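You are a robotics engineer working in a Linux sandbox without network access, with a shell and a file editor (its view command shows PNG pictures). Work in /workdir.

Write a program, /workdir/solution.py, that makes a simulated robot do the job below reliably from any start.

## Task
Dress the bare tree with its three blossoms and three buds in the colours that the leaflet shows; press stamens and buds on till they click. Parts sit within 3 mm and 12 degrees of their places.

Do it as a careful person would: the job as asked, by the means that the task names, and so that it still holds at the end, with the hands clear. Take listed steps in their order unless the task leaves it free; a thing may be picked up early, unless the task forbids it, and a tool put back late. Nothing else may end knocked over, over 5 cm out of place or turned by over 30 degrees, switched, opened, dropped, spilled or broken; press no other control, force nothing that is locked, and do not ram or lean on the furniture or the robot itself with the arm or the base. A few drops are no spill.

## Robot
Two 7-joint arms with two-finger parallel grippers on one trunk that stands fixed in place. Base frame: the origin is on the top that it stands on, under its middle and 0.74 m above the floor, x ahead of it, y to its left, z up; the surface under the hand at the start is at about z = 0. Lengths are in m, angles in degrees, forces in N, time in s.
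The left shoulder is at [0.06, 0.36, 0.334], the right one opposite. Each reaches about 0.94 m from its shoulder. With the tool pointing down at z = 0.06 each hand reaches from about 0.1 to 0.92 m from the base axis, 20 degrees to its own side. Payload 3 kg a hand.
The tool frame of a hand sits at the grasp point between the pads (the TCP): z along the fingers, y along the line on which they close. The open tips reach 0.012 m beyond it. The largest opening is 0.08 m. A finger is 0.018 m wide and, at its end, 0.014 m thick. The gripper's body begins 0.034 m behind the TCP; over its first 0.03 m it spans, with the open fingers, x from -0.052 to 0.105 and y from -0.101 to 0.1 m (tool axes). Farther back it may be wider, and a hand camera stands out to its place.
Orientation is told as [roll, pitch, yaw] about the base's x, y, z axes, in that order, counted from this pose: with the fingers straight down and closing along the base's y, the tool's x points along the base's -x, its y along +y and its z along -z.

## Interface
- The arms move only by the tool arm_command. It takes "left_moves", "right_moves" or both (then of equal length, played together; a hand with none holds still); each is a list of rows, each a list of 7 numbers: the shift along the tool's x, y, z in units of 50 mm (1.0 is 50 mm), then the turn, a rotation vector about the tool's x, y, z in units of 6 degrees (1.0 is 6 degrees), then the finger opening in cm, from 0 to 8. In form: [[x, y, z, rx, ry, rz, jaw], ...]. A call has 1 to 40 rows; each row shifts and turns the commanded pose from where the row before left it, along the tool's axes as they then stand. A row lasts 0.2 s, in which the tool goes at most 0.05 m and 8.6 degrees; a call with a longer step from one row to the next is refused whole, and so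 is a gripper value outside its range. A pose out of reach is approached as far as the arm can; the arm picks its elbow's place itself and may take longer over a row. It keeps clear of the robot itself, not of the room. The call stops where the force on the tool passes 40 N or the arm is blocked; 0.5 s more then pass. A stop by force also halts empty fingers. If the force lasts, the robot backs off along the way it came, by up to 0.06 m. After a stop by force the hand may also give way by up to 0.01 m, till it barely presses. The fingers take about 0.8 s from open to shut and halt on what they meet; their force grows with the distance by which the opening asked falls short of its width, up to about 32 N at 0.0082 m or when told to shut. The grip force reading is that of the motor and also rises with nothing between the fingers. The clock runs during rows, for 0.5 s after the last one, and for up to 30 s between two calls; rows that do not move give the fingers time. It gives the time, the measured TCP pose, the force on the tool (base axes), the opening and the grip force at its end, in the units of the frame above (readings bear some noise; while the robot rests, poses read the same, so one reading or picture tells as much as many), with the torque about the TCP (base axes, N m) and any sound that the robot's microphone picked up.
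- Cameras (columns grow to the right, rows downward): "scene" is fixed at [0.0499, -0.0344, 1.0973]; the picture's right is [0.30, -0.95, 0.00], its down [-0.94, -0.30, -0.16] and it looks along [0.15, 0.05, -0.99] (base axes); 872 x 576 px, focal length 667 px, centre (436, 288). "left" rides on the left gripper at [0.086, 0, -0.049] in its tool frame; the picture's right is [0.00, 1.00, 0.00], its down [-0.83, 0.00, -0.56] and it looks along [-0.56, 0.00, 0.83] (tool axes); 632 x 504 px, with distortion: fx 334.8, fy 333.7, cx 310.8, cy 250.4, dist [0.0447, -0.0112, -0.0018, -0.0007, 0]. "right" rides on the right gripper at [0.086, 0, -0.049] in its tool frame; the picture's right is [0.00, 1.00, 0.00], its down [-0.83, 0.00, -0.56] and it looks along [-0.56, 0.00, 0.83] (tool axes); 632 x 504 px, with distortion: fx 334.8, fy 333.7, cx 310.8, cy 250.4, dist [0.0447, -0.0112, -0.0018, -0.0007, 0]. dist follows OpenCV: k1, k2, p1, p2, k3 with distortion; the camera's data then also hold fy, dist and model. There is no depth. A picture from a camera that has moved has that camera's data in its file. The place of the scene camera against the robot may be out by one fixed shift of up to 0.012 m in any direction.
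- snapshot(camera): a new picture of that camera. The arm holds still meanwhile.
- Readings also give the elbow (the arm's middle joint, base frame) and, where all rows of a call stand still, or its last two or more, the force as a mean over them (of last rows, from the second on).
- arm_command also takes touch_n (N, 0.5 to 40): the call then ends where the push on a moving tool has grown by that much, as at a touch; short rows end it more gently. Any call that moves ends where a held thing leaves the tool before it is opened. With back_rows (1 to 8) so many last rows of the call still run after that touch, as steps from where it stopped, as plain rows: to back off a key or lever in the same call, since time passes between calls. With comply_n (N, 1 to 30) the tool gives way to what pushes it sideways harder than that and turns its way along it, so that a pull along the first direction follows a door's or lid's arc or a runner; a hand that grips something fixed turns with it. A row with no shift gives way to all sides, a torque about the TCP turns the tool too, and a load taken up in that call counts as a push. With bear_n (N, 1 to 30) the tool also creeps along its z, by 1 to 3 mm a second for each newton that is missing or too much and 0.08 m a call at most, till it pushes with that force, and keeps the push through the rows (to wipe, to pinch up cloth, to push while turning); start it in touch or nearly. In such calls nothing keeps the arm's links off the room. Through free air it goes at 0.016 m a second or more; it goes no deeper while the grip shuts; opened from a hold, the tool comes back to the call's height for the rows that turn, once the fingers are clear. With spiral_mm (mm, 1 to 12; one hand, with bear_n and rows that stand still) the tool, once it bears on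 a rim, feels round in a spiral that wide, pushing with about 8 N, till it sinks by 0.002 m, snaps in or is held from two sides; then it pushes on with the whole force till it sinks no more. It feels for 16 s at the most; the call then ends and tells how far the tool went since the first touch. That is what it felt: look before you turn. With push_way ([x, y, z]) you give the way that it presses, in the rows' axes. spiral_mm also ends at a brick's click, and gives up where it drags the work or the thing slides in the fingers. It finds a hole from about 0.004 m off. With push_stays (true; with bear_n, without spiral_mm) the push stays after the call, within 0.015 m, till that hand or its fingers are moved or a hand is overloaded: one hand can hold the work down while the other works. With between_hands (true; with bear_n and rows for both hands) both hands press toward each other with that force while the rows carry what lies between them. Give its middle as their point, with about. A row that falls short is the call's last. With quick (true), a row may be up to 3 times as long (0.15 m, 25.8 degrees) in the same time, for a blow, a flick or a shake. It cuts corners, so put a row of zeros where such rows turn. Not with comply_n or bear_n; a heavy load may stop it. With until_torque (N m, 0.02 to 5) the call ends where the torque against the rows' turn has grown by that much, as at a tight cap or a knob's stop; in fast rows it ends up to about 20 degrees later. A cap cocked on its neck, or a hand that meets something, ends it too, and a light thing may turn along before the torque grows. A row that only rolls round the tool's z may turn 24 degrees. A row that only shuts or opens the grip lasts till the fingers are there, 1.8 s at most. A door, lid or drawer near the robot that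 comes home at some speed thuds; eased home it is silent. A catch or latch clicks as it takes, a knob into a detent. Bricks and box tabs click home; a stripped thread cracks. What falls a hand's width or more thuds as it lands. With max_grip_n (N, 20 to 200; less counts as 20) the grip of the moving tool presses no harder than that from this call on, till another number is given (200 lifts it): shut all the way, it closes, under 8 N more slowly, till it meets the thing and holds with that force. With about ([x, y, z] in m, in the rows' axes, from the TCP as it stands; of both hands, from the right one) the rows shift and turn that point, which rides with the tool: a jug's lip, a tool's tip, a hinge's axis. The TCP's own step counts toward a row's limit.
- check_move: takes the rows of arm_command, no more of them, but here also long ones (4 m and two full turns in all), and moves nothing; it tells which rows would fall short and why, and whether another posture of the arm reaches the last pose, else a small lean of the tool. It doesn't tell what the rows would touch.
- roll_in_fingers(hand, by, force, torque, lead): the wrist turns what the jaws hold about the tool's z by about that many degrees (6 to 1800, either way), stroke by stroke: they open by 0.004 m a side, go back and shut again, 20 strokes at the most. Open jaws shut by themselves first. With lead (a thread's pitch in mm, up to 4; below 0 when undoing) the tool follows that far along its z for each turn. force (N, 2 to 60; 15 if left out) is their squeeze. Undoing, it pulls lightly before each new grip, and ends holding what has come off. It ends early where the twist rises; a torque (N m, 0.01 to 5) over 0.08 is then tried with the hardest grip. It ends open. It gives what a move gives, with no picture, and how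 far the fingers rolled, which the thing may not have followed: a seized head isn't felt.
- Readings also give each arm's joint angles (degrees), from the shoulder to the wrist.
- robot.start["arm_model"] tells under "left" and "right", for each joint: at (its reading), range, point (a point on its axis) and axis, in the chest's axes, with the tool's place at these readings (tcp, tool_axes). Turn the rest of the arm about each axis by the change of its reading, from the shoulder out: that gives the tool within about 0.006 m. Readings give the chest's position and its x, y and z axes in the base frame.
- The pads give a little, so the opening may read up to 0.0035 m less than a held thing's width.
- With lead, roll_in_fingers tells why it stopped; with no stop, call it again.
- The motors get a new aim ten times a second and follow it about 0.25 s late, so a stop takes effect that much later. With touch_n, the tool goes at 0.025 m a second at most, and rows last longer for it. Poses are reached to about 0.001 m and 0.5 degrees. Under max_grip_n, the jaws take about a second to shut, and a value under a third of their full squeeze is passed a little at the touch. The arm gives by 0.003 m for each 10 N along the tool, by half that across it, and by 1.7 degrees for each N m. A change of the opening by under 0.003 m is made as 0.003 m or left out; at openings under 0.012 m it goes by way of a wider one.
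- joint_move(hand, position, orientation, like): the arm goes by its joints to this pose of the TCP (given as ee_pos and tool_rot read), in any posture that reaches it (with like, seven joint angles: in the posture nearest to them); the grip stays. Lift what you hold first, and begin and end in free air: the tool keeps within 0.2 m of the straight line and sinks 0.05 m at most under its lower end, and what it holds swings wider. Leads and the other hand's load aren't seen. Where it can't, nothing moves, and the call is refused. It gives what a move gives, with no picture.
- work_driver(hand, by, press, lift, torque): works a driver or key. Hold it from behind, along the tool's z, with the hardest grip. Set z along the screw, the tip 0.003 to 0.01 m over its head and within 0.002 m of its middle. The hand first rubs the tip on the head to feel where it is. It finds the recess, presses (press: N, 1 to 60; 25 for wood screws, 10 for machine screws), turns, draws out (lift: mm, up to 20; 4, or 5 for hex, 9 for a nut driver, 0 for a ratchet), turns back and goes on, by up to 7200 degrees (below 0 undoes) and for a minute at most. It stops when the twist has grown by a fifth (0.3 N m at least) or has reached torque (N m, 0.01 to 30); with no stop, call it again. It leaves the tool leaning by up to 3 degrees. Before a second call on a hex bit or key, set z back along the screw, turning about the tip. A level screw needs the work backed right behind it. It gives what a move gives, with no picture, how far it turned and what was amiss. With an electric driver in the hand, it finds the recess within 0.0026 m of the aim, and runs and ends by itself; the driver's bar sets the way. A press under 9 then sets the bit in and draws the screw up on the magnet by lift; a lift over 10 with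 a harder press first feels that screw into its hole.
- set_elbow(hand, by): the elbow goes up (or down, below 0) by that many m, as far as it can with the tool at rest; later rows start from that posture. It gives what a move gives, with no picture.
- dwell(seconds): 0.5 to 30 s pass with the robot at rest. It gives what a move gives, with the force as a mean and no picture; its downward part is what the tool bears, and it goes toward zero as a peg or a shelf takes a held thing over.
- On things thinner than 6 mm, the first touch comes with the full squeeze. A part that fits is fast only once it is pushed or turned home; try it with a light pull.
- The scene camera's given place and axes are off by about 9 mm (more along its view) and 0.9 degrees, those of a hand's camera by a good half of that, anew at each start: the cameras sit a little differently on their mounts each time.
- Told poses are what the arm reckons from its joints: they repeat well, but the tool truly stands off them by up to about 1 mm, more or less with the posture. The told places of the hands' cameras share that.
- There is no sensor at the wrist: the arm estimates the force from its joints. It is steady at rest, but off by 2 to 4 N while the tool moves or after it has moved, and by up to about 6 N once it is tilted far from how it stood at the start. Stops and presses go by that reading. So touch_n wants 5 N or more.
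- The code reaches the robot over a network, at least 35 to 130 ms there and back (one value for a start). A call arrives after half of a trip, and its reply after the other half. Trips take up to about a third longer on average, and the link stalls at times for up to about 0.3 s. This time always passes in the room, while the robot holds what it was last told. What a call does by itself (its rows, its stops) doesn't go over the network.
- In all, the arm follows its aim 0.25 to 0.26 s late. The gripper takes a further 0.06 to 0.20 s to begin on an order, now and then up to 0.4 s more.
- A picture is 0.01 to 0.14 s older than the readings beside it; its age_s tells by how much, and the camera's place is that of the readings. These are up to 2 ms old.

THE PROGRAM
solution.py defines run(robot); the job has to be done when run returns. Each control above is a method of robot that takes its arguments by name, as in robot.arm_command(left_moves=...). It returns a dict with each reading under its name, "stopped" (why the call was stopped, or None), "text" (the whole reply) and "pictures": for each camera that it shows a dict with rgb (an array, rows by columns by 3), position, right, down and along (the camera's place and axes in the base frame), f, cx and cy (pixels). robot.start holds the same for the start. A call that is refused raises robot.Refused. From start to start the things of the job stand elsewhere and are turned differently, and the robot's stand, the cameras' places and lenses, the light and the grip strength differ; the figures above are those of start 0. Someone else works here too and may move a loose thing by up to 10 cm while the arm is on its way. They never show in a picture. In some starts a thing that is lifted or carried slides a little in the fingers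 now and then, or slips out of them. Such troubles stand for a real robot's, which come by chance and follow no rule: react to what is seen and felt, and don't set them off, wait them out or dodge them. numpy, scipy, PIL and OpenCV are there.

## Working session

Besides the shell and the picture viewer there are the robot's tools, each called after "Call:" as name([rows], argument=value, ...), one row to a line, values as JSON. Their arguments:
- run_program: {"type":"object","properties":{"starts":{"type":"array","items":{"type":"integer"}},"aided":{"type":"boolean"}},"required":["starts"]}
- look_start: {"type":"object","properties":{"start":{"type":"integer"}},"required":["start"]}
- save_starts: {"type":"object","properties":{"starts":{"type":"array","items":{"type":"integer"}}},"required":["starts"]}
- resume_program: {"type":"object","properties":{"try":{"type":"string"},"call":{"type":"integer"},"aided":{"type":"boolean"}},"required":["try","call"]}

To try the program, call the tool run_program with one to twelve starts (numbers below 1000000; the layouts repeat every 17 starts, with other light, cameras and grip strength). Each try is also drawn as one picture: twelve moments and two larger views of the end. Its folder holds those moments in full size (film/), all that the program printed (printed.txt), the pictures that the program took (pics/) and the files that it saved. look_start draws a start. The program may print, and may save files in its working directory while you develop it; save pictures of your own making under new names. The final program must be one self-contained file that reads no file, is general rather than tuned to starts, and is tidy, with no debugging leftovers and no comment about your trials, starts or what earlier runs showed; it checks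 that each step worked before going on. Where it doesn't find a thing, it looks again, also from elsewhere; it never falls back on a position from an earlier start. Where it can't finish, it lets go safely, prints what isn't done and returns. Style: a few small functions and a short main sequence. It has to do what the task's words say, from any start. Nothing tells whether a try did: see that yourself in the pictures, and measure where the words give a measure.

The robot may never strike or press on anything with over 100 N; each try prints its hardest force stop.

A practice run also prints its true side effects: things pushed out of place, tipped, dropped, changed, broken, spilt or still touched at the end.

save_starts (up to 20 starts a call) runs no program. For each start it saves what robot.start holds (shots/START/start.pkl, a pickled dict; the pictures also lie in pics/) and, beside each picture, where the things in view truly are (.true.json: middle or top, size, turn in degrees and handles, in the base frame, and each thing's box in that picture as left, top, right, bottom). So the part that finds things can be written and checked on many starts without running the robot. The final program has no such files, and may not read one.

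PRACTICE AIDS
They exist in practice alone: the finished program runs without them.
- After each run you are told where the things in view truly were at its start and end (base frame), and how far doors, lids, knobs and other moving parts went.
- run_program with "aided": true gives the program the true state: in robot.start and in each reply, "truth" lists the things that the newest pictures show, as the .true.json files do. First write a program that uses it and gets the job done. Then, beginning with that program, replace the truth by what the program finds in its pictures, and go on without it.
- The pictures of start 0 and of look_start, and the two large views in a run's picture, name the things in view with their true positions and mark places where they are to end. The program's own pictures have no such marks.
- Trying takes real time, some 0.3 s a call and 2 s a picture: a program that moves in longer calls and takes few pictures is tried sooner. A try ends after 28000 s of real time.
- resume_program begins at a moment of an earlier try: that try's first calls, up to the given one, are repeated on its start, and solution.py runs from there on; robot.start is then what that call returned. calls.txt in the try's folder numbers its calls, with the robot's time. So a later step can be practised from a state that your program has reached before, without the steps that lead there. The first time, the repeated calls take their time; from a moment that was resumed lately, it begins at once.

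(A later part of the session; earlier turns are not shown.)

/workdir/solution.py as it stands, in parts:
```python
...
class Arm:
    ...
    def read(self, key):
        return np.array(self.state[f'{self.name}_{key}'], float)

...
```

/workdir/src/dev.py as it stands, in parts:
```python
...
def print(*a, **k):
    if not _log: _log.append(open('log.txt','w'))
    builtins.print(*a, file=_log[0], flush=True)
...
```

```bash
cd /workdir && sed -n 980,1400p solution.py
```

```text
    joint angles at the first pose.
    """
    obstacles, floor, hand = world.obstacles(arm, but), world.floor(), hand_spheres(jaw, load)
    room, joints = np.full(len(legs[0].p), 0.03), np.zeros((len(legs[0].p), 7))
    for tools in legs[::-1]:
        alive = np.flatnonzero(room > 0)
        grounded = hand_gaps(floor, tools[alive], hand_spheres(jaw)) < 0.0005
        room[alive] = np.minimum(room[alive], np.where(grounded, -1, hand_gaps(obstacles, tools[alive], hand)))
    alive, angles = np.flatnonzero(room > 0), None
    for k, tools in enumerate(legs if len(alive) else []):
        angles, reached = arm.chain.solve(tools[alive], angles)
        relaxed = (abs(angles[:, 2]) < 45) & (abs(angles[:, 4]) < 105) & (abs(angles[:, 6] - arm.chain.middle[6]) < 151.5)
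        room[alive] = np.minimum(room[alive], np.where(reached & relaxed, link_gaps(obstacles + floor, arm, angles), -1))
        joints[alive] = angles if k == 0 else joints[alive]
    for dead_end in arm.dead_ends:
        room[abs(joints - dead_end).max(1) < 12] = -1
    return room, joints


def waypoints(world, arm, goal, joints, margin):
    """Free poses between, above and about the hand and its goal, with their joints; the finer the margin, the more."""
    poses = [Pose(np.array([x, y * arm.side, 0.42]), attitude(0)) for x, y in ((0.42, 0.4), (0.45, 0.1))]
    between = zip(np.linspace(arm.pose.p, goal.p, 7), arm.chain.forward(np.linspace(arm.joints, joints, 7))[2].R)
    poses += [Pose(place + lift * UP, R) for place, R in between for lift in (0.007, 0.02, 0.04)]
    for end, height in itertools.product((arm.pose, goal), (0.12, 0.18, 0.25, 0.33, 0.42)):
        out = (end.p - arm.chain.shoulder) * [1, 1, 0]
        place = end.p * [1, 1, 0] + unit(out) * max(0.34 - length(out), 0) + height * UP
        poses += [Pose(place, R) for R in (end.R, turn_onto(end.axis, -UP) @ end.R) if height > end.p[2] - 0.02]
        for *shift, lean in world.chance.uniform([-1, -1, 0, 0], [1, 1, 2, 1], (round(0.05 / margin), 4)):
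            poses.append(Pose(end.p + 0.3 * height * np.array(shift), turn(unit(world.chance.normal(size=3)), 20 * lean) @ end.R))
    room, joints = reachable(world, arm, [stack(poses)], max(arm.jaw, arm.width), arm.load)
    return stack(poses)[room > margin], joints[room > margin]


def passable(arm, solids, start, end, margin):
    """Whether the joints can go straight from one posture to another.

    The arm keeps the margin from all things, except near an end that is closer to them. The
    hand neither strays nor sags, and does not swing what it holds far round.
    """
    path = np.linspace(start, end, 8 + int(abs(end - start).sum() / 4))
    tools, hand = arm.chain.forward(path)[2], hand_spheres(max(arm.jaw, arm.width), arm.load)
    stray = length(tools.p - np.linspace(tools.p[0], tools.p[-1], len(path))).max()
    lowest = (tools.outer(hand[:, :3])[..., 2] - hand[:, 3]).min(1)
    swing = angle(tools.R[:, None, 2], tools.R[[0, -1], 2]).min(1).max()
    if stray > 0.17 or 1.1 * lowest.min() < lowest[[0, -1]].min() - 0.005 or (arm.load and swing > 45):
        return False
    room = np.minimum(hand_gaps(solids, tools, hand), link_gaps(solids, arm, path))
    near_end = [room[k] - 0.002 + 0.1 * length(tools.p - tools.p[k]) for k in (0, -1)]
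    return (room >= np.minimum(np.min(near_end, 0), margin)).all()


def next_step(costs, clear, here):
    """The first step of the cheapest chain of clear steps from this node to the last one, or None."""
    while True:
        route, onward = [here], dijkstra(costs, indices=len(costs) - 1, return_predecessors=True)[1]
        while onward[route[-1]] >= 0:
            route.append(onward[route[-1]])
        blocked = next((step for step in zip(route, route[1:]) if not clear(*step)), None)
        if not blocked:
            return route[1] if route[1:] else None
        costs[blocked] = costs[blocked[::-1]] = np.inf


def carry(arm, goal, joints):
    """Swing there, in short stages if the hand holds a part, so as not to fling it; tells whether that worked."""
    path = np.linspace(arm.joints, joints, 40)
    tools = arm.chain.forward(path)[2]
    run = np.r_[0, np.cumsum(np.maximum(length(np.diff(tools.p, axis=0)), 0.003 * abs(path[1] - path[0])[:6].max()))]
    stages = int(np.ceil(run[-1] / 0.07)) if arm.load else 1
    for k in np.searchsorted(run, np.linspace(0, run[-1], stages + 1)[1:-1]):
        arm.swing(tools[k], path[k])
    return arm.swing(goal, joints)


def travel(world, arm, goal, joints):
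    """Take the hand to a pose by a short way through waypoints that touches nothing; a part is kept low."""
    solids = world.obstacles(arm) + world.floor()
    for margin in (0.012, 0.006, 0.002):
        poses, angles = waypoints(world, arm, goal, joints, margin)
        poses, angles = [*poses, arm.pose, goal], np.vstack([angles, arm.joints, joints])
        risk = 0.5 + 8 * bool(arm.load) * stack(poses).p[:, 2]
        clear = functools.cache(lambda a, b: passable(arm, solids, angles[a], angles[b], margin))
        here, costs, refusals = len(angles) - 2, length(angles[:, None] - angles) * (risk[:, None] + risk) + 10, 0
        while refusals < 2 and (step := next_step(costs, clear, here)) is not None:
            if carry(arm, poses[step], angles[step]):
                here = step
            else:
                long, refusals = costs[here] > 0.6 * costs[here, step], refusals + 1
                costs[here, long] = costs[long, here] = np.inf
                poses[here], angles[here] = arm.pose, arm.joints
                clear.cache_clear()
        if here == len(angles) - 1:
            return
    arm.dead_ends.append(joints)
    raise Trouble(f'the {arm.name} arm finds no free way')


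# ---------------------------------------------------------------- looking

SURVEY = (((0.40, 0.34), 0, 34), ((0.2, 0.41), 5, 50), ((0.36, 0.10), 0, 34), ((0.13, 0.17), -25, 56))
SHIFTS = ((0, 0), (0.06, -0.08), (0.03, 0.08), (0.08, 0))
GRAVEL_VIEWS = (((0, 0), -65, 0), ((0, 0), 0, 0), ((0, 0), 65, 0), ((0.04, -0.07), 0, 25), ((0.04, 0.07), 0, 25),
                ((-0.02, 0), 0, -18))


def visit(world, arm, pose):
    """Go to a pose if it is free and in reach; tells whether the hand is there."""
    room, joints = reachable(world, arm, [stack([pose])], arm.jaw, arm.load)
    if room[0] > 0:
        go(world, arm, pose, joints[0])
    return room[0] > 0


def park(world, arm):
    if not arm.arrived(arm.parking):
        travel(world, arm, arm.parking, arm.parked_joints[0])


def go(world, arm, goal, joints):
    """Park the other arm, so that this one has the table to itself, and travel."""
    for other in world.arms:
        if other is not arm:
            park(world, other)
    travel(world, arm, goal, joints)


def survey(world):
    """Pictures of the whole table from high above, each with the arm that took it; the views differ each time."""
    shift, shots = SHIFTS[world.surveys % len(SHIFTS)], []
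    world.surveys += 1
    for arm in world.arms:
        for (x, y), yaw, pitch in SURVEY:
            target = np.array([x + shift[0], y * arm.side + shift[1], 0])
            if visit(world, arm, aimed_at(target, 0.41, attitude(yaw * arm.side, pitch))):
                shots.append((arm, arm.snap()))
    return shots


def developed(shots, only=None):
    return [arm.develop(shot) for arm, shot in shots if only in (None, arm)]


def balance(world, shots, places):
    for arm in world.arms:
        arm.gains = arm.gains * grey_balance(developed(shots, arm), places)


def find_tree(world, shots):
    """Find pot and board, and set the cameras' colours by them."""
    pot = find_pot(developed(shots))
    if not pot:
        raise Trouble('the tree is not to be seen')
    balance(world, shots, pot.outer(table(span(0.045, 0.005), span(0.11, 0.005), [0])))
    board = find_board(developed(shots), pot)
    balance(world, shots, board.outer(table(span(0.13, 0.01), np.add.outer([-0.26, 0.26], span(0.09, 0.01)).ravel(), [0])))
    world.pot, world.board = pot, fit_board(developed(shots), board)[0]


def peg_bodies(peg):
    radius, height = PEGS[peg]
    return [turned_body([(radius, 0.002), (radius, height - 0.001), (radius - 0.0008, height)]),
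            turned_body([(0.0039, -0.011), (0.0082, 0)])]


def study_tree(world, arm):
    """Calibrate this arm's camera on the gravel, and measure the pot and the pegs with it."""
    facing, pictures = heading(world.pot.p - arm.chain.shoulder) / 2, []
    for (x, y), yaw, pitch in GRAVEL_VIEWS:
        if visit(world, arm, Pose(world.pot.p + [x, y, 0.175], attitude(yaw + facing * (pitch <= 0), pitch))):
            pictures.append(arm.look())
    arm.mount, level = calibrate(pictures, world.pot)
    world.pot, support = fit_pot(pictures, Pose(np.r_[world.pot.p[:2], level], world.pot.R))
    fits = [fit_outline(pictures, peg_bodies(peg), greenness, 0.15, world.pot.moved(np.r_[seat, 0, 0, 0]),
                        [0.003] * 3 + [0] * 3, (5, 3, 2, 1.5)) for peg, seat in enumerate(SEATS)]
    if support < 0.3 or min(support for _, support in fits) < 0.15:
        raise Trouble('the pegs are not where the pot says')
    world.seats = world.pot.inner(np.array([pose.p for pose, _ in fits]))
    world.marks = [landmarks(picture, world.pot) for picture in pictures]
    return pictures


def follow_pot(world):
    """Measure the pot afresh from above."""
    for arm in sorted(world.arms, key=lambda arm: length(arm.pose.p - world.pot.p)):
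        if visit(world, arm, Pose(world.pot.p + 0.2 * UP, attitude(heading(world.pot.p - arm.chain.shoulder) / 2))):
            pot = track(arm.look(), world.pot, world.marks)
            world.pot = level_pose(*pot.p, heading(pot.R[:, 0]))
            return


def viewpoints(world, arm, target, clear):
    """Free poses for this hand's camera with so clear a sight of the target, their joints and how poor they are."""
    yaw, pitch, distance = table(range(0, 360, 20), (5, 20, 35, 50, 65), (0.17, 0.23, 0.32)).T
    tools = aimed_at(target, distance, attitude(yaw, pitch))
    room, joints = reachable(world, arm, [tools], 0.08)
    sight = np.linspace(target + 0.015 * UP, tools.at(CAMERA_AT), 24, axis=1)
    free = gaps(world.tree() + world.dressing() + world.robot(arm) + [world.leaflet()], sight, 0.0)
    good = (room > 0.012) & (free >= clear)
    return tools[good], joints[good], (1000 * distance + 5000 * (0.03 - free) + abs(pitch - 35))[good]


def look_twice(world, target):
    """Two pictures of a place from different sides, by the nearer hand if it can; none if neither hand can."""
    arms = sorted(world.arms, key=lambda arm: length(arm.chain.shoulder - target))
    for clear, arm in itertools.product((0.002, 0), arms):
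        tools, joints, poor = viewpoints(world, arm, target, clear)
        rays = tools.R @ CAMERA_LOOKS
        apart = angle(rays[:, None], rays)
        if (apart > 25).any():
            cost = (poor + 0.5 * length(joints - arm.joints))[:, None] + poor + 0.5 * length(joints[:, None] - joints)
            cost = cost + 10 * np.maximum(40 - apart, 0) + world.chance.uniform(0, 30 if clear else 300, cost.shape)
            for k in np.unravel_index(np.argmin(np.where(apart > 25, cost, np.inf)), cost.shape):
                go(world, arm, tools[k], joints[k])
                yield arm.look()
            return


def read_leaflet(world):
    """The parts as they are to sit on the tree, each with its peg, in the leaflet's order."""
    for arm in sorted(world.arms, key=lambda arm: length(arm.pose.p - world.panel.p)):
        if visit(world, arm, aimed_at(world.panel.p, 0.24, attitude(heading(world.panel.R[:, 0])))):
            picture = arm.look()
            panel, support = fit_panel([picture], world.panel)
            if support > 0.6:
                world.panel = panel
                return (printed_rings(picture, panel, LARGE) + printed_rings(picture, panel, SMALL)
                        + [Job(peg, STAMEN, 'yellow') for peg in (0, 1, 2)] + [Job(peg, BUD, 'pink') for peg in (3, 4, 5)])
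    raise Trouble('the leaflet cannot be read')


def printed_rings(picture, panel, kind):
    """Which colour of ring of this size the leaflet's view from above shows on each blossom's peg."""
    page, redness = panel @ Pose(np.zeros(3), PAGE), []
    for seat in SEATS[:3]:
        middle = page @ Pose(PANEL_SCALE * seat * [1, 1, 0], np.eye(3))
        petals = picture.sample(circle(middle, PANEL_SCALE * (kind.radius - 0.0055))[None])
        redness.append(-np.median(blueness(petals)))
    return [Job(peg, kind, ('white', 'pink', 'red')[rank]) for peg, rank in enumerate(np.argsort(np.argsort(redness)))]


def gather(parts):
    """One part for each cluster of sightings: a measured one, else of the sort that most of them name."""
    found = []
    while parts:
        near = [part for part in parts if length(part.middle - parts[0].middle) < 0.022 - 0.008 * part.sure]
        found.append(max(near, key=lambda part: (part.sure, sum(str(part) == str(other) for other in near))))
        parts = [part for part in parts if part not in near]
    return found


def list_loose(world, pictures):
    world.loose = gather([part for picture in pictures for part in sightings(picture, world.rest)])


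def settled(world, part):
    """A part that seems to stand, lie or stand on its head on a level top is set exactly on it."""
    kind, quarters = part.kind, round(part.tilt / 90)
    axis, height = (unit(part.pose.axis * [1, 1, 0]), kind.radius) if quarters == 1 else ((1 - quarters) * UP, kind.height / 2)
    levels = world.level(circle(Pose(part.middle, np.eye(3)), kind.profile[0][0]))
    if angle(axis, part.pose.axis) > 15 or np.ptp(levels) > 0 or abs(part.middle[2] - height - levels[0]) > 0.003:
        return part
    return replace(part, pose=standing(kind, np.r_[part.middle[:2], levels[0] + height], axis))


def inspect(world, part):
    """Look closely at where a part should lie, and put down what lies about there instead."""
    world.loose.remove(part)
    world.loose.append(replace(part, sure=False))
    pictures = list(look_twice(world, part.middle))
    first, second = [sightings(picture, world.rest) for picture in pictures] or ([], [])
    pairs = [(a, b) for a, b in itertools.product(first, second) if a.kind.family == b.kind.family
             and max(length(a.middle - part.middle), length(b.middle - part.middle)) < 0.07]
    measured = [with_petals(pictures, settled(world, found)) for pair in pairs if (found := measure(pictures, pair))]
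    world.loose = gather(measured + world.loose[:-1] + first + second)


# ---------------------------------------------------------------- taking parts and putting them down

PITCHES = np.array([-28, -14, 0, 13, 26, 39, 52])
STEEP_PITCHES = np.r_[PITCHES, 65, 78]
SKIM = 0.016  # a part is carried this low between two places on the table, so that it stays near if it falls


@dataclass
class Grip:
    """A way to take a part, and how often that part will have to be put down before it goes on its peg."""
    arm: Arm
    tool: Pose
    joints: np.ndarray
    jaw: float
    widths: tuple
    load: Part
    regrips: int
    cost: float


def approach(tools, distance=0.05):
    """Where the hand waits before it goes down to these poses."""
    return tools.shifted(distance * unit(UP - tools.axis))


def sunk(world, tools, hand):
    """How far the hand's lowest point would lie under the table, the board or the gravel."""
    places = tools.outer(hand[:, :3])
    return np.max(world.level(places, 0.003) + hand[:, 3] - places[..., 2], -1)


def release_pitches(kind):
    return STEEP_PITCHES if kind.family == 'ring' else PITCHES


def tilts(kind, axis):
    """The tilt of a held part with this axis in the tool's frame, for each pitch at which it may be let go."""
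    return angle(np.einsum('kij,...j->...ki', attitude(0, release_pitches(kind)), axis), UP)


def grip_height(part):
    """Where along its axis the pads are to meet the part."""
    if part.kind.family == 'ring' and part.tilt > 135:
        return part.kind.height - 0.005
    return part.kind.hold if part.tilt < 15 else part.kind.side_hold


def attitudes(world, neat, scatter):
    """Yaw, pitch, roll and slide along the pads for the grips to try, on a grid or scattered about it."""
    pitches, slides = (PITCHES, [0]) if neat else (np.r_[-41, STEEP_PITCHES], span(0.012, 0.004))
    options = table(range(0, 360, 10), pitches, span(16, 8), slides)
    return (options + scatter * world.chance.uniform(-1, 1, options.shape) * [5, 7, 4, 0.002]).T


def grips(world, arm, part, peg_yaws, neat, limit):
    """This arm's ways to take the part, as far as they may cost less than the limit.

    A neat grip goes squarely across the part; any other serves only to get it out of a tight place.
    """
    kind, lying = part.kind, part.kind.family != 'ring' and 45 < part.tilt < 135
    yaw, pitch, roll, slide = attitudes(world, neat, not neat or limit > 300)
    yaw += heading(part.pose.axis)
    R = attitude(yaw, pitch, roll)
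    skew = abs(angle(R[..., 1], part.pose.axis) - 90)
    axes = unit(part.pose.axis @ R * np.where(skew[:, None] < 55, [1, 0, 1], 1))
    lean, any_way = tilts(kind, axes).min(-1), lying and not neat
    height = kind.height / 2 if any_way else grip_height(part)
    widths = 2 * kind.radius, np.hypot(2 * kind.profile[0][0], kind.height) if any_way else 2 * kind.radius
    jaw, contact = widths[1] + (0.014 if neat else 0.008), part.pose.at(height * UP)
    final = (len(peg_yaws) > 0) & neat & (part.tilt < 5) & (pitch == 0) & (roll == 0)
    twist = world.mistwist(kind, heading(part.pose.R[:, 0]) + np.subtract.outer(peg_yaws, yaw)).min(0, initial=36)
    regrips = np.where(final, 0, 1 + ((lean > kind.steady) | any_way))
    overhang = np.where(skew < 20, 0.008, (skew > 70) * (abs(pitch) < 20) * (kind.profile[-1][0] - 0.002))
    off_pads = np.maximum(abs(slide) - 0.005 - lying * overhang, 0)
    cost = (100 * regrips + 60 * (not neat) + 0.3 * abs(pitch) + 2 * abs(roll) + 3000 * abs(slide) + np.minimum(skew, 90 - skew)
            + 0.5 * np.minimum(lean, 60) + 50 * length(contact - arm.chain.shoulder) + world.chance.uniform(0, 8, len(R))
            + 3 * final * twist + 80000 * off_pads)
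    chosen = np.flatnonzero(((skew < 25) | any_way) & (off_pads < 0.004) & (cost < limit))
    tools = Pose(contact + slide[:, None] * attitude(yaw)[..., 0], R)[chosen]
    lift = sunk(world, tools, np.vstack([hand_spheres(jaw), hand_spheres(widths[0])])) + 0.0015
    tools = tools.shifted(np.maximum(lift, 0)[:, None] * UP)
    bite = bite_of(tools, part, contact)
    chosen, tools, bite = chosen[bite > 0], tools[bite > 0], bite[bite > 0]
    room, joints = reachable(world, arm, [approach(tools), tools], jaw, but=part)
    cost = cost[chosen] + 10000 * np.maximum(0.012 - room, 0) + 40000 * np.maximum(0.005 - bite, 0)
    for k in np.flatnonzero(room > 0):
        axis, tool = axes[chosen[k]], tools[k]
        free = tool.inverse @ part.pose
        held = Pose(tool.inner(contact) * [1, 0, 1] - height * axis, turn_onto(free.axis, axis) @ free.R)
        yield Grip(arm, tool, joints[k], jaw, widths, replace(part, pose=held), regrips[chosen[k]], cost[k])


def bite_of(tools, part, contact):
    """How far the fingertips reach below the two places where the pads will meet the part."""
    closing = tools.R[..., 1]
    slip = np.multiply.outer(closing @ part.pose.axis, part.pose.axis)
    tips = tools.outer([[-0.009, 0, TIP], [0.009, 0, TIP]])[..., 2].min(-1)
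    return contact[2] - tips - part.kind.radius * abs(slip[:, 2])


def best_grip(world, part, finishers, limits=(60, 190, *range(300, 900, 30))):
    """The best way to take the part, or None; the search goes on till it is under a rising limit of cost.

    `finishers` tells for each arm at which yaws its hand gets to the part's peg.
    """
    best = None
    for limit in limits:
        for arm, neat in itertools.product(world.arms, (True, False)):
            for grip in grips(world, arm, part, finishers[arm], neat, limit):
                best = grip if not best or grip.cost < best.cost else best
        if best and best.cost < limit:
            break
    return best


def still_there(arm, part):
    """Look from just above; a ring whose hub faces away gets the benefit of the doubt."""
    picture = arm.look()
    if part.kind.family == 'ring' and angle(picture.camera.p - part.middle, part.pose.axis) > 50:
        return True
    pose, support = fit_part([picture], part.kind, Pose(part.middle, np.eye(3)), [part.pose], [0.002, 0.002, 0, 5, 5, 5])
    shift = replace(part, pose=pose).middle - part.middle
    return support > 0.3 and length(shift) < 0.005


def low_way_out(world, arm, tool):
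    """Poses by which a hand that has gripped at this pose gets out into the open without rising far, if there are any."""
    low, shifts = approach(tool, SKIM), table(span(0.045, 0.015), span(0.045, 0.015), [0])
    legs = [stack([low.shifted(share * shift) for shift in shifts]) for share in (1, 0.75, 0.5, 0.25)]
    passage, room = (reachable(world, arm, some, arm.width, arm.load)[0] for some in (legs, legs[:1]))
    merit = (passage > 0) * (np.minimum(room, 0.015) - 0.1 * length(shifts))
    return [low, legs[0][np.argmax(merit)]] if merit.max() > 0.004 else None


def take(world, part, grip):
    """Grip the part and lift it."""
    arm, above = grip.arm, approach(grip.tool)
    arm.set_jaw(grip.jaw)
    go(world, arm, above, grip.joints)
    part.sure = False
    if not still_there(arm, part):
        raise Trouble(f'the {part} has moved')
    arm.glide(grip.tool, 0.005, touch_n=8)
    reached = length(arm.pose.p - grip.tool.p) < 0.003
```

```bash
cd /workdir && sed -n 1400,1860p solution.py
```

```text
    reached = length(arm.pose.p - grip.tool.p) < 0.003
    if reached:
        arm.set_jaw(0)
    if not reached or not grip.widths[0] - 0.0055 < arm.width < grip.widths[1] + 0.003:
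        arm.set_jaw(grip.jaw)
        arm.glide(above)
        raise Trouble(f'the fingers missed the {part}')
    world.loose.remove(part)
    world.focus = part.middle
    arm.load = replace(grip.load, pose=grip.load.pose.shifted(grip.tool.R.T @ (grip.tool.p - arm.pose.p) * [1, 0, 1]))
    for pose in grip.regrips and low_way_out(world, arm, grip.tool) or [above]:
        if not arm.arrived(pose) and not (arm.glide(pose, 0.008) and arm.holding):
            raise Trouble(f'the {part} did not come up')


def free_spots(world, arm):
    """Level places on the board and the table with room around them, and how much of it."""
    places = table(span(0.2, 0.04) + 0.4, span(0.44, 0.04) + world.pot.p[1], [0])
    levels = world.level(places[:, None] + 0.04 * table([-1, 1], [-1, 1], [0]))
    places[:, 2] = levels[:, 0]
    room = np.min([solid.distance(places) for solid in world.obstacles(arm)], 0)
    good = (np.ptp(levels, axis=1) == 0) & (room > 0.055)
    return places[good], room[good]


def landing(load, tool, level):
    """The part as it will rest once the fingers have opened at this pose."""
    part, kind = replace(load, pose=tool @ load.pose), load.kind
    if part.tilt <= kind.steady or kind.family == 'ring':
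        return replace(part, pose=level_pose(*part.pose.p[:2], level, heading(part.pose.R[:, 0])))
    return replace(part, pose=standing(kind, np.r_[part.middle[:2], level + kind.radius], unit(part.pose.axis * [1, 1, 0])))


def hindrances(world, arm, joints):
    """At how many of some places on the direct way to each posture the loaded hand would have to rise over something."""
    solids, hand = world.obstacles(arm), hand_spheres(arm.width, arm.load)
    ways = np.linspace(arm.joints, joints, 6)[1:-1]
    return sum(hand_gaps(solids, arm.chain.forward(angles)[2], hand) < 0.008 for angles in ways)


def ways_down(world, arm):
    """Poses at which the hand can let go of its load, best first, with their joints and the level under them."""
    kind, (spots, space) = arm.load.kind, free_spots(world, arm)
    lean, pitches = tilts(kind, arm.load.pose.axis), release_pitches(kind)
    stands = lean.min() <= kind.steady or kind.family == 'ring'
    pitch = pitches[np.argmin(abs(lean - (0 if stands else 90)) + 0.05 * abs(pitches))]
    spot, yaw = table(range(len(spots)), range(0, 360, 30)).T
    spots, space = spots[spot.astype(int)], space[spot.astype(int)]
    tools = Pose(spots, attitude(yaw, pitch))
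    lift = sunk(world, tools, hand_spheres(arm.width, arm.load)) + 0.001
    tools = tools.shifted(lift[:, None] * UP)
    room, joints = reachable(world, arm, [approach(tools, SKIM), tools, approach(tools)], arm.width + 0.012, arm.load)
    good = (room > 0.004) & (lift < np.min(lift, where=room > 0.004, initial=1) + 0.001)
    cost = (200 * length(spots - arm.pose.p) + 0.1 * length(joints - arm.joints) + 3000 * (0.03 - room)
            + 600 * np.maximum(0.11 - space, 0) + 600 * np.maximum(length(spots - arm.chain.shoulder) - 0.7, 0)
            + world.chance.uniform(0, 10, len(yaw)) + 30 * hindrances(world, arm, joints))
    return [(tools[k], joints[k], spots[k, 2]) for k in np.argsort(cost) if good[k]]


def best_way_down(world, arm, finishers):
    """The way down after which the part is best placed for the next grip."""
    tried = []
    for tool, joints, level in ways_down(world, arm):
        part = landing(arm.load, tool, level)
        alike = [other for *_, other in tried if length(other.middle - part.middle) < 0.07
                 and angle(other.pose.axis, part.pose.axis) < 40]
        if not alike:
            wanted = 50 if part.tilt < 45 else 165
            grip = best_grip(world, part, finishers, [wanted + 30])
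            tried.append((grip.cost if grip else np.inf, tool, joints, part))
            if tried[-1][0] < wanted or len(tried) > 24:
                break
    if not tried:
        raise Trouble('there is no room to put a part down')
    return min(tried, key=lambda way: way[0])[1:]


def let_go(arm, away):
    arm.load = None
    arm.set_jaw(arm.width + 0.012)
    arm.glide(away)


def put_down(world, arm, finishers):
    """Put the held part on a free spot, upright if the grip allows it."""
    tool, joints, part = best_way_down(world, arm, finishers)
    go(world, arm, approach(tool, SKIM), joints)
    arm.glide(tool.shifted(0.006 * UP), 0.005, touch_n=6)
    if not arm.holding or arm.pose.p[2] > tool.p[2] + 0.01:
        arm.glide(approach(tool))
        raise Trouble(f'the {part} did not get down to its spot')
    arm.glide(tool.shifted(-0.0015 * UP), 0.0015, touch_n=5)
    let_go(arm, approach(tool))
    world.loose.append(replace(part, sure=False))
    world.focus = part.middle


def note_loss(world, arm, part):
    """What a hand has lost is taken to lie somewhere under it."""
    world.focus = np.r_[arm.pose.p[:2], world.level(arm.pose.p) + 0.009]
    world.loose.append(replace(part, pose=standing(part.kind, world.focus), sure=False))
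    arm.load = None


def note_losses(world):
    for arm in world.arms:
        if arm.load and not arm.holding:
            note_loss(world, arm, arm.load)


# ---------------------------------------------------------------- putting parts on the tree

def stroke(job):
    """How far a part travels from the tip of its peg to its place."""
    return PEGS[job.peg][1] - job.kind.rise


def headroom(job):
    """How far over its place a part's threading ends; under a small ring the blossom leaves the fingers no room."""
    return 0.006 if job.kind is SMALL else 0.002


def ways_to_peg(world, arm, job):
    """Free poses over the job's peg from which this hand can go straight down, best first, with their joints."""
    yaws = np.arange(0, 360, 5)
    home = world.seated(job).pose.at((job.kind.hold + headroom(job) - 0.002) * UP)
    tools = Pose(np.tile(home, (len(yaws), 1)), attitude(yaws))
    above = tools.shifted((stroke(job) + 0.03) * UP)
    room, joints = reachable(world, arm, [above, tools], 2 * job.kind.radius + 0.012, but=job.peg)
    strain = np.maximum(25 - np.minimum(joints - arm.chain.low, arm.chain.high - joints), 0).sum(1)
    twist = world.mistwist(job.kind, heading((tools @ arm.load.pose).R[..., 0])) if arm.load else 0
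    cost = (5000 * np.maximum(0.015 - room, 0) + strain + 0.8 * twist ** 2 + 0.1 * length(joints - arm.joints)
            + world.chance.uniform(0, 8, len(yaws)))
    return [(above[k], joints[k]) for k in np.argsort(cost) if room[k] > 0.001]


def in_fingers(arm, picture):
    """The held part's pose in the tool's frame, as the picture shows it."""
    tool, load = arm.pose, arm.load
    pose, support = fit_part([picture], load.kind, tool, [tool @ load.pose], [0.001, 0.001, 0.001, 1, 3, 0])
    held = tool.inverse @ pose
    if support < 0.25 or angle(held.axis, -UP) > 15:
        raise Trouble(f'the {load} has slipped in the fingers')
    return held


def aim_at_peg(world, arm, job):
    """The tool pose that sets the held part in its place, from one picture of both the part and the tree."""
    picture = arm.look()
    pot = track(picture, world.pot, world.marks)
    if length(pot.p - world.pot.p) > 0.006 or angle(pot.R[:, 0], world.pot.R[:, 0]) > 3:
        raise Upset('the tree has moved')
    held = in_fingers(arm, picture)
    arm.load = replace(arm.load, pose=held)
    R = frame_along(arm.aim.R @ held.axis).T @ arm.aim.R
    return Pose(world.seated(job, pot).pose.p - R @ held.p, R)


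def thread(arm, job, home):
    """Bring the part down over its peg, feeling round for the peg if it lands on its tip."""
    above, goal = home.shifted((stroke(job) + 0.004) * UP), home.shifted(headroom(job) * UP)
    arm.glide(above, 0.005, touch_n=8)
    if not arm.arrived(above):
        raise Trouble(f'something is in the way of the {job}')
    arm.glide(goal, 0.0012, touch_n=5)
    if arm.pose.p[2] > goal.p[2] + 0.002 and arm.holding:
        arm.command([np.zeros(6)] * 3, goal, bear_n=8, spiral_mm=3)
        arm.aim = arm.pose
    if arm.pose.p[2] > goal.p[2] + 0.003 or not arm.holding:
        raise Trouble(f'the {job} does not find its way')


def press_home(arm, job, level, idle):
    """Press a stamen or a bud down, a little harder each time, till it clicks or bears more than any click takes."""
    while not arm.clicked and arm.push - idle < 30:
        goal = arm.aim.shifted(-0.0015 * UP)
        if arm.pose.p[2] < level - 0.005:
            raise Trouble(f'the {job} does not click')
        arm.glide(goal)
        if arm.state['stopped']:
            raise Trouble(f'pressing the {job} was cut short')
        arm.aim = goal
    arm.glide(Pose(np.r_[arm.aim.p[:2], arm.pose.p[2]], arm.aim.R))


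def sits(world, job, picture):
    """Whether the picture shows the job's part in its place."""
    place = world.seated(job, track(picture, world.pot, world.marks)).pose
    pose, support = fit_part([picture], job.kind, place, [place], [0.001, 0.001, 0.001, 3, 3, 0])
    return support > 0.3 and length(pose.p - place.p) < 0.003


def withdraw(arm, level):
    """Rise to this level, and leave the held part behind if it resists a light pull."""
    clear = Pose(np.r_[arm.aim.p[:2], level], arm.aim.R)
    arm.glide(Pose(np.r_[arm.aim.p[:2], arm.pose.p[2]], arm.aim.R))
    if not arm.glide(clear, 0.002, touch_n=6):
        let_go(arm, clear)


def press_with_fingertips(world, arm, job):
    """Press home a stamen or a bud that has come to stand loose on its peg."""
    start, idle = arm.aim, arm.push
    top = Pose(world.seated(job).pose.at((job.kind.height + TIP) * UP), start.R)
    arm.set_jaw(0)
    try:
        arm.glide(top.shifted(0.003 * UP), 0.002, touch_n=5)
        press_home(arm, job, top.p[2], idle)
    finally:
        arm.glide(start)


def secure(world, arm, job):
    """Whether the part is in its place under this hand; a stamen or a bud that has not clicked is pressed home."""
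    if not sits(world, job, arm.look()) and not arm.clicked:
        return False
    arm.load = None
    if job.kind.family != 'ring' and not arm.clicked:
        press_with_fingertips(world, arm, job)
    return True


def mount(world, arm, job):
    """Put the part that this hand holds upright on its peg, and see that it sits there."""
    ways, part = ways_to_peg(world, arm, job), arm.load
    if not ways:
        raise Trouble(f'the {arm.name} arm does not get to peg {job.peg + 1}')
    go(world, arm, *ways[0])
    home, level, idle, arm.clicked = aim_at_peg(world, arm, job), arm.aim.p[2], arm.push, False
    try:
        thread(arm, job, home)
        if job.kind.family != 'ring':
            press_home(arm, job, home.p[2], idle)
        let_go(arm, Pose(np.r_[arm.aim.p[:2], level], arm.aim.R))
    except Trouble:
        withdraw(arm, level)
        if arm.holding:
            raise
    if not secure(world, arm, job):
        note_loss(world, arm, part)
        raise Trouble(f'the {job} is not in its place')


def fell_on_peg(world, job):
    """Whether a part that got away near the job's peg has landed in its place."""
    near = [part for part in world.loose if job.fits(part) and length((part.middle - world.seated(job).middle)[:2]) < 0.035]
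    for arm in world.arms if near else []:
        if ways := ways_to_peg(world, arm, job):
            arm.set_jaw(2 * job.kind.radius + 0.012)
            go(world, arm, *ways[0])
            arm.clicked = False
            if secure(world, arm, job):
                world.loose = [part for part in world.loose if part not in near]
                return True
    return False




# ---------------------------------------------------------------- freeing a part that no hand can take

NUDGE = 0.035


def way_to_nudge(world, side, end):
    """The arm, pose and joints for pushing a long side of the pot near one end with one finger of the open hand, or None."""
    yaw, pitch, roll, finger = table(range(0, 360, 15), PITCHES, span(24, 12), [-0.047, 0.047]).T
    R, hand = attitude(yaw, pitch, roll), hand_spheres(0.08)
    (pot, *branches), out = world.tree(), side * world.pot.R[:, 0]
    tools = Pose(world.pot.at([0.085 * side, 0.11 * end, -0.018]) - TIP * R[..., 2] - finger[:, None] * R[..., 1], R)
    gap = hand_gaps([pot], tools, hand)
    tools = tools.shifted(np.outer(0.005 - gap, out))[gap > 0.003]
    spare = hand_gaps(branches + world.dressing(), tools.shifted(-0.005 * out), hand)
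    ways = []
    for arm in world.arms:
        room, joints = reachable(world, arm, [approach(tools), tools], 0.08)
        merit = np.minimum(spare, 0.02) + 3 * room - 0.0001 * angle(tools.axis, -UP)
        ways += [(merit[k], arm, tools[k], joints[k]) for k in np.flatnonzero((room > 0.002) & (spare > 0.002))]
    return max(ways, key=lambda way: way[0])[1:] if ways else None


def nudge_pot(world, side, near_end):
    """Slide the pot a little away from this side, corner by corner."""
    for end in (near_end, -near_end):
        if way := way_to_nudge(world, side, end):
            arm, tool, joints = way
            arm.set_jaw(0.08)
            go(world, arm, approach(tool), joints)
            if arm.glide(tool, 0.005, touch_n=8):
                arm.glide(tool.shifted(-side * (NUDGE + 0.005) * world.pot.R[:, 0]), 0.002, touch_n=15)
                arm.glide(tool)
            arm.glide(approach(tool))
            follow_pot(world)


def make_room(world, part):
    """Move the pot off a part that lies against it; else look at something near the part, or take that away."""
    place, moved = world.pot.inner(part.middle), -world.pot.inner(world.pot_home)
    near = [other for other in world.loose if other is not part and length(other.middle - part.middle) < 0.12]
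    other = min(near, key=lambda other: length(other.middle - part.middle) * world.chance.uniform(1, 2), default=None)
    part.sure = False
    side, end = np.sign(place[:2])
    if (abs(place[:2]) < [0.1, 0.14]).all() and place[2] < 0 and -side * moved[0] < NUDGE / 2:
        nudge_pot(world, side, end)
    elif other and not other.sure:
        inspect(world, other)
    elif other and (grip := best_grip(world, other, dict.fromkeys(world.arms, []))):
        take(world, other, grip)
# ---------------------------------------------------------------- the job

ATTEMPTS = 14
PASSES = 3


def rise(world, level=0.27):
    """Both hands go straight up, clear of everything on the table."""
    for arm in world.arms:
        if arm.pose.p[2] < level - 0.01:
            arm.aim = arm.pose
            arm.glide(Pose(np.r_[arm.pose.p[:2], level], arm.pose.R), 0.02)


def set_up(world):
    """Find the tree, the leaflet and the parts; gives the jobs."""
    world.pot = world.board = world.panel = None
    rise(world, 0.4)
    shots = survey(world)
    find_tree(world, shots)
    close = [picture for arm in world.arms[::-1] for picture in study_tree(world, arm)]
    world.board, support = fit_board(developed(shots), world.board)
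    world.panel = find_panel(developed(shots) + close, world.pot)
    if support < 0.4 or not world.panel:
        raise Trouble('the board or the leaflet is not to be seen')
    list_loose(world, developed(shots))
    world.pot_home, world.upset = world.pot.p, False
    return read_leaflet(world)


def take_stock(world):
    """Find everything afresh after an upset."""
    rise(world)
    shots = survey(world)
    find_tree(world, shots)
    follow_pot(world)
    world.panel = find_panel(developed(shots), world.pot) or world.panel
    list_loose(world, developed(shots))
    world.upset = False


def awkwardness(world, part):
    """Least for the part that was handled last or else has most room around it, unless taking it has failed."""
    snags = 0.1 * sum(length(part.middle - snag) < 0.02 for snag in world.snags)
    if world.focus is not None:
        return snags + length(part.middle - world.focus)
    return snags - min(solid.distance(part.middle) for solid in world.obstacles(world.arms[0], but=part))


def locate(world, job):
    """A measured loose part for the job, or None; looks closely and searches afresh as needed."""
    surveys = world.surveys + 2
    for _ in range(12):
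        doubtful = [part for part in world.loose if not part.sure and part.kind.family == job.kind.family]
        part = min(filter(job.fits, world.loose), key=lambda part: awkwardness(world, part), default=None)
        if part and part.sure:
            return part
        if part:
            world.focus = part.middle
            inspect(world, part)
        elif world.surveys < surveys:
            list_loose(world, developed(survey(world)))
        elif doubtful:
            inspect(world, doubtful[0])
    return None


def advance(world, job):
    """Take the job's part once, and put it on its peg or else where it is better to take.

    Tells whether there is no more to do for now, as the part is on its peg or cannot be found.
    """
    finishers = {arm: [heading(tool.R[:, 1]) - 90 for tool, _ in ways_to_peg(world, arm, job)[:16]] for arm in world.arms}
    for arm in world.arms:
        if arm.holding:
            put_down(world, arm, finishers)
    if fell_on_peg(world, job):
        world.done.append(job)
        return True
    part = locate(world, job)
    if not part:
        return True
    world.snags.append(part.middle)
    grip = best_grip(world, part, finishers)
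    if not grip:
        make_room(world, part)
        raise Trouble(f'no hand can take the {part}')
    take(world, part, grip)
    world.snags.pop()
    if grip.regrips == 0:
        mount(world, grip.arm, job)
        world.done.append(job)
    return job in world.done


def attempt(world, step, *arguments):
    """What the step gives, or None after trouble."""
    try:
        return step(world, *arguments)
    except Trouble as trouble:
        print(f'Trying again: {trouble}.')
        world.upset |= isinstance(trouble, Upset)
        return None


def dress(world, job):
    """Work at one job till it is done or the attempts are used up."""
    world.focus = None
    for arm in world.arms:
        arm.dead_ends.clear()
    for _ in range(ATTEMPTS):
        note_losses(world)
        if attempt(world, *([take_stock] if world.upset else [advance, job])):
            return


def retire(world, arm):
    """Put down what the hand still holds and take it away; tells that this is done."""
    note_losses(world)
    if arm.holding:
        put_down(world, arm, dict.fromkeys(world.arms, [0]))
    park(world, arm)
    return True


def give_up(world, arm):
    """Lower the hand till it touches, let go there and rise."""
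    start = arm.aim = arm.pose
    if arm.holding:
        arm.glide(Pose(start.p * [1, 1, 0], start.R), 0.005, touch_n=6)
        let_go(arm, start)
    rise(world, 0.35)


def clear_hands(world):
    for arm in world.arms:
        if not any(attempt(world, retire, arm) for _ in range(4)):
            attempt(world, give_up, arm)


def run(robot):
    state = dict(robot.start)
    world = World([Arm(robot, name, state) for name in ('left', 'right')])
    jobs = next(filter(None, (attempt(world, set_up) for _ in SHIFTS)), None)
    if not jobs:
        print('Not done: the tree, its board or the leaflet could not be made out, so no part was moved.')
        return
    for k, job in PASSES * list(enumerate(jobs)):
        if job not in world.done and all(under in world.done for under in jobs[:k] if under.peg == job.peg):
            dress(world, job)
    clear_hands(world)
    left = [str(job) for job in jobs if job not in world.done]
    print(f'Not done: {", ".join(left)}.' if left else 'The tree is dressed.')
```

```bash
cd /workdir && cat mk.sh && cat > tidy.py <<'EOF'
import re
s=open('solution.py').read()
s=re.sub(r'\n+(# -{20,})', r'\n\n\n\1', s)
s=re.sub(r'\n{4,}', '\n\n\n', s)
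open('solution.py','w').write(s.rstrip('\n')+'\n')
EOF
python tidy.py && python -m pyflakes solution.py 2>&1 | head; python - <<'EOF'
import ast,re
s=open('/workdir/solution.py').read()
t=ast.parse(s)
names=[n.name for n in ast.walk(t) if isinstance(n,(ast.FunctionDef,ast.ClassDef))]+[x.id for n in t.body if isinstance(n,ast.Assign) for x in n.targets if isinstance(x,ast.Name)]
print([n for n in names if len(re.findall(r'\b'+n+r'\b',s))<2])
print(max(map(len,s.splitlines())), len(s.splitlines()))
EOF
```

```text
#!/bin/bash
# mk.sh final | mk.sh dev [run/world/N] [extra.py]
cat src/[a-z]_*.py main.py > solution.py
if [ "$1" != final ]; then
  cat src/dev.py >> solution.py; echo "_dev_setup()" >> solution.py
  [ -n "$2" ] && echo "RESUME = '/workdir/runs/$2.pkl'" >> solution.py
  [ -n "$3" ] && cat $3 >> solution.py
fi
python -c "import ast;ast.parse(open('solution.py').read())" && wc -l solution.py
python3.13: No module named pyflakes
['__getitem__', '__matmul__']
130 1863
```

```bash
cd /workdir && sed -i 's|^cat src/\[a-z\]_\*.py main.py > solution.py|cat src/[a-z]_*.py main.py > solution.py; python tidy.py|' mk.sh && bash mk.sh final && rm -rf tmp/src_038 && cp -r src tmp/src_038 && cp main.py solution.py tmp/src_038/ && md5sum solution.py
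```

```text
1863 solution.py
0cab97ef73d06be08a84d11d2544a58f  solution.py
```

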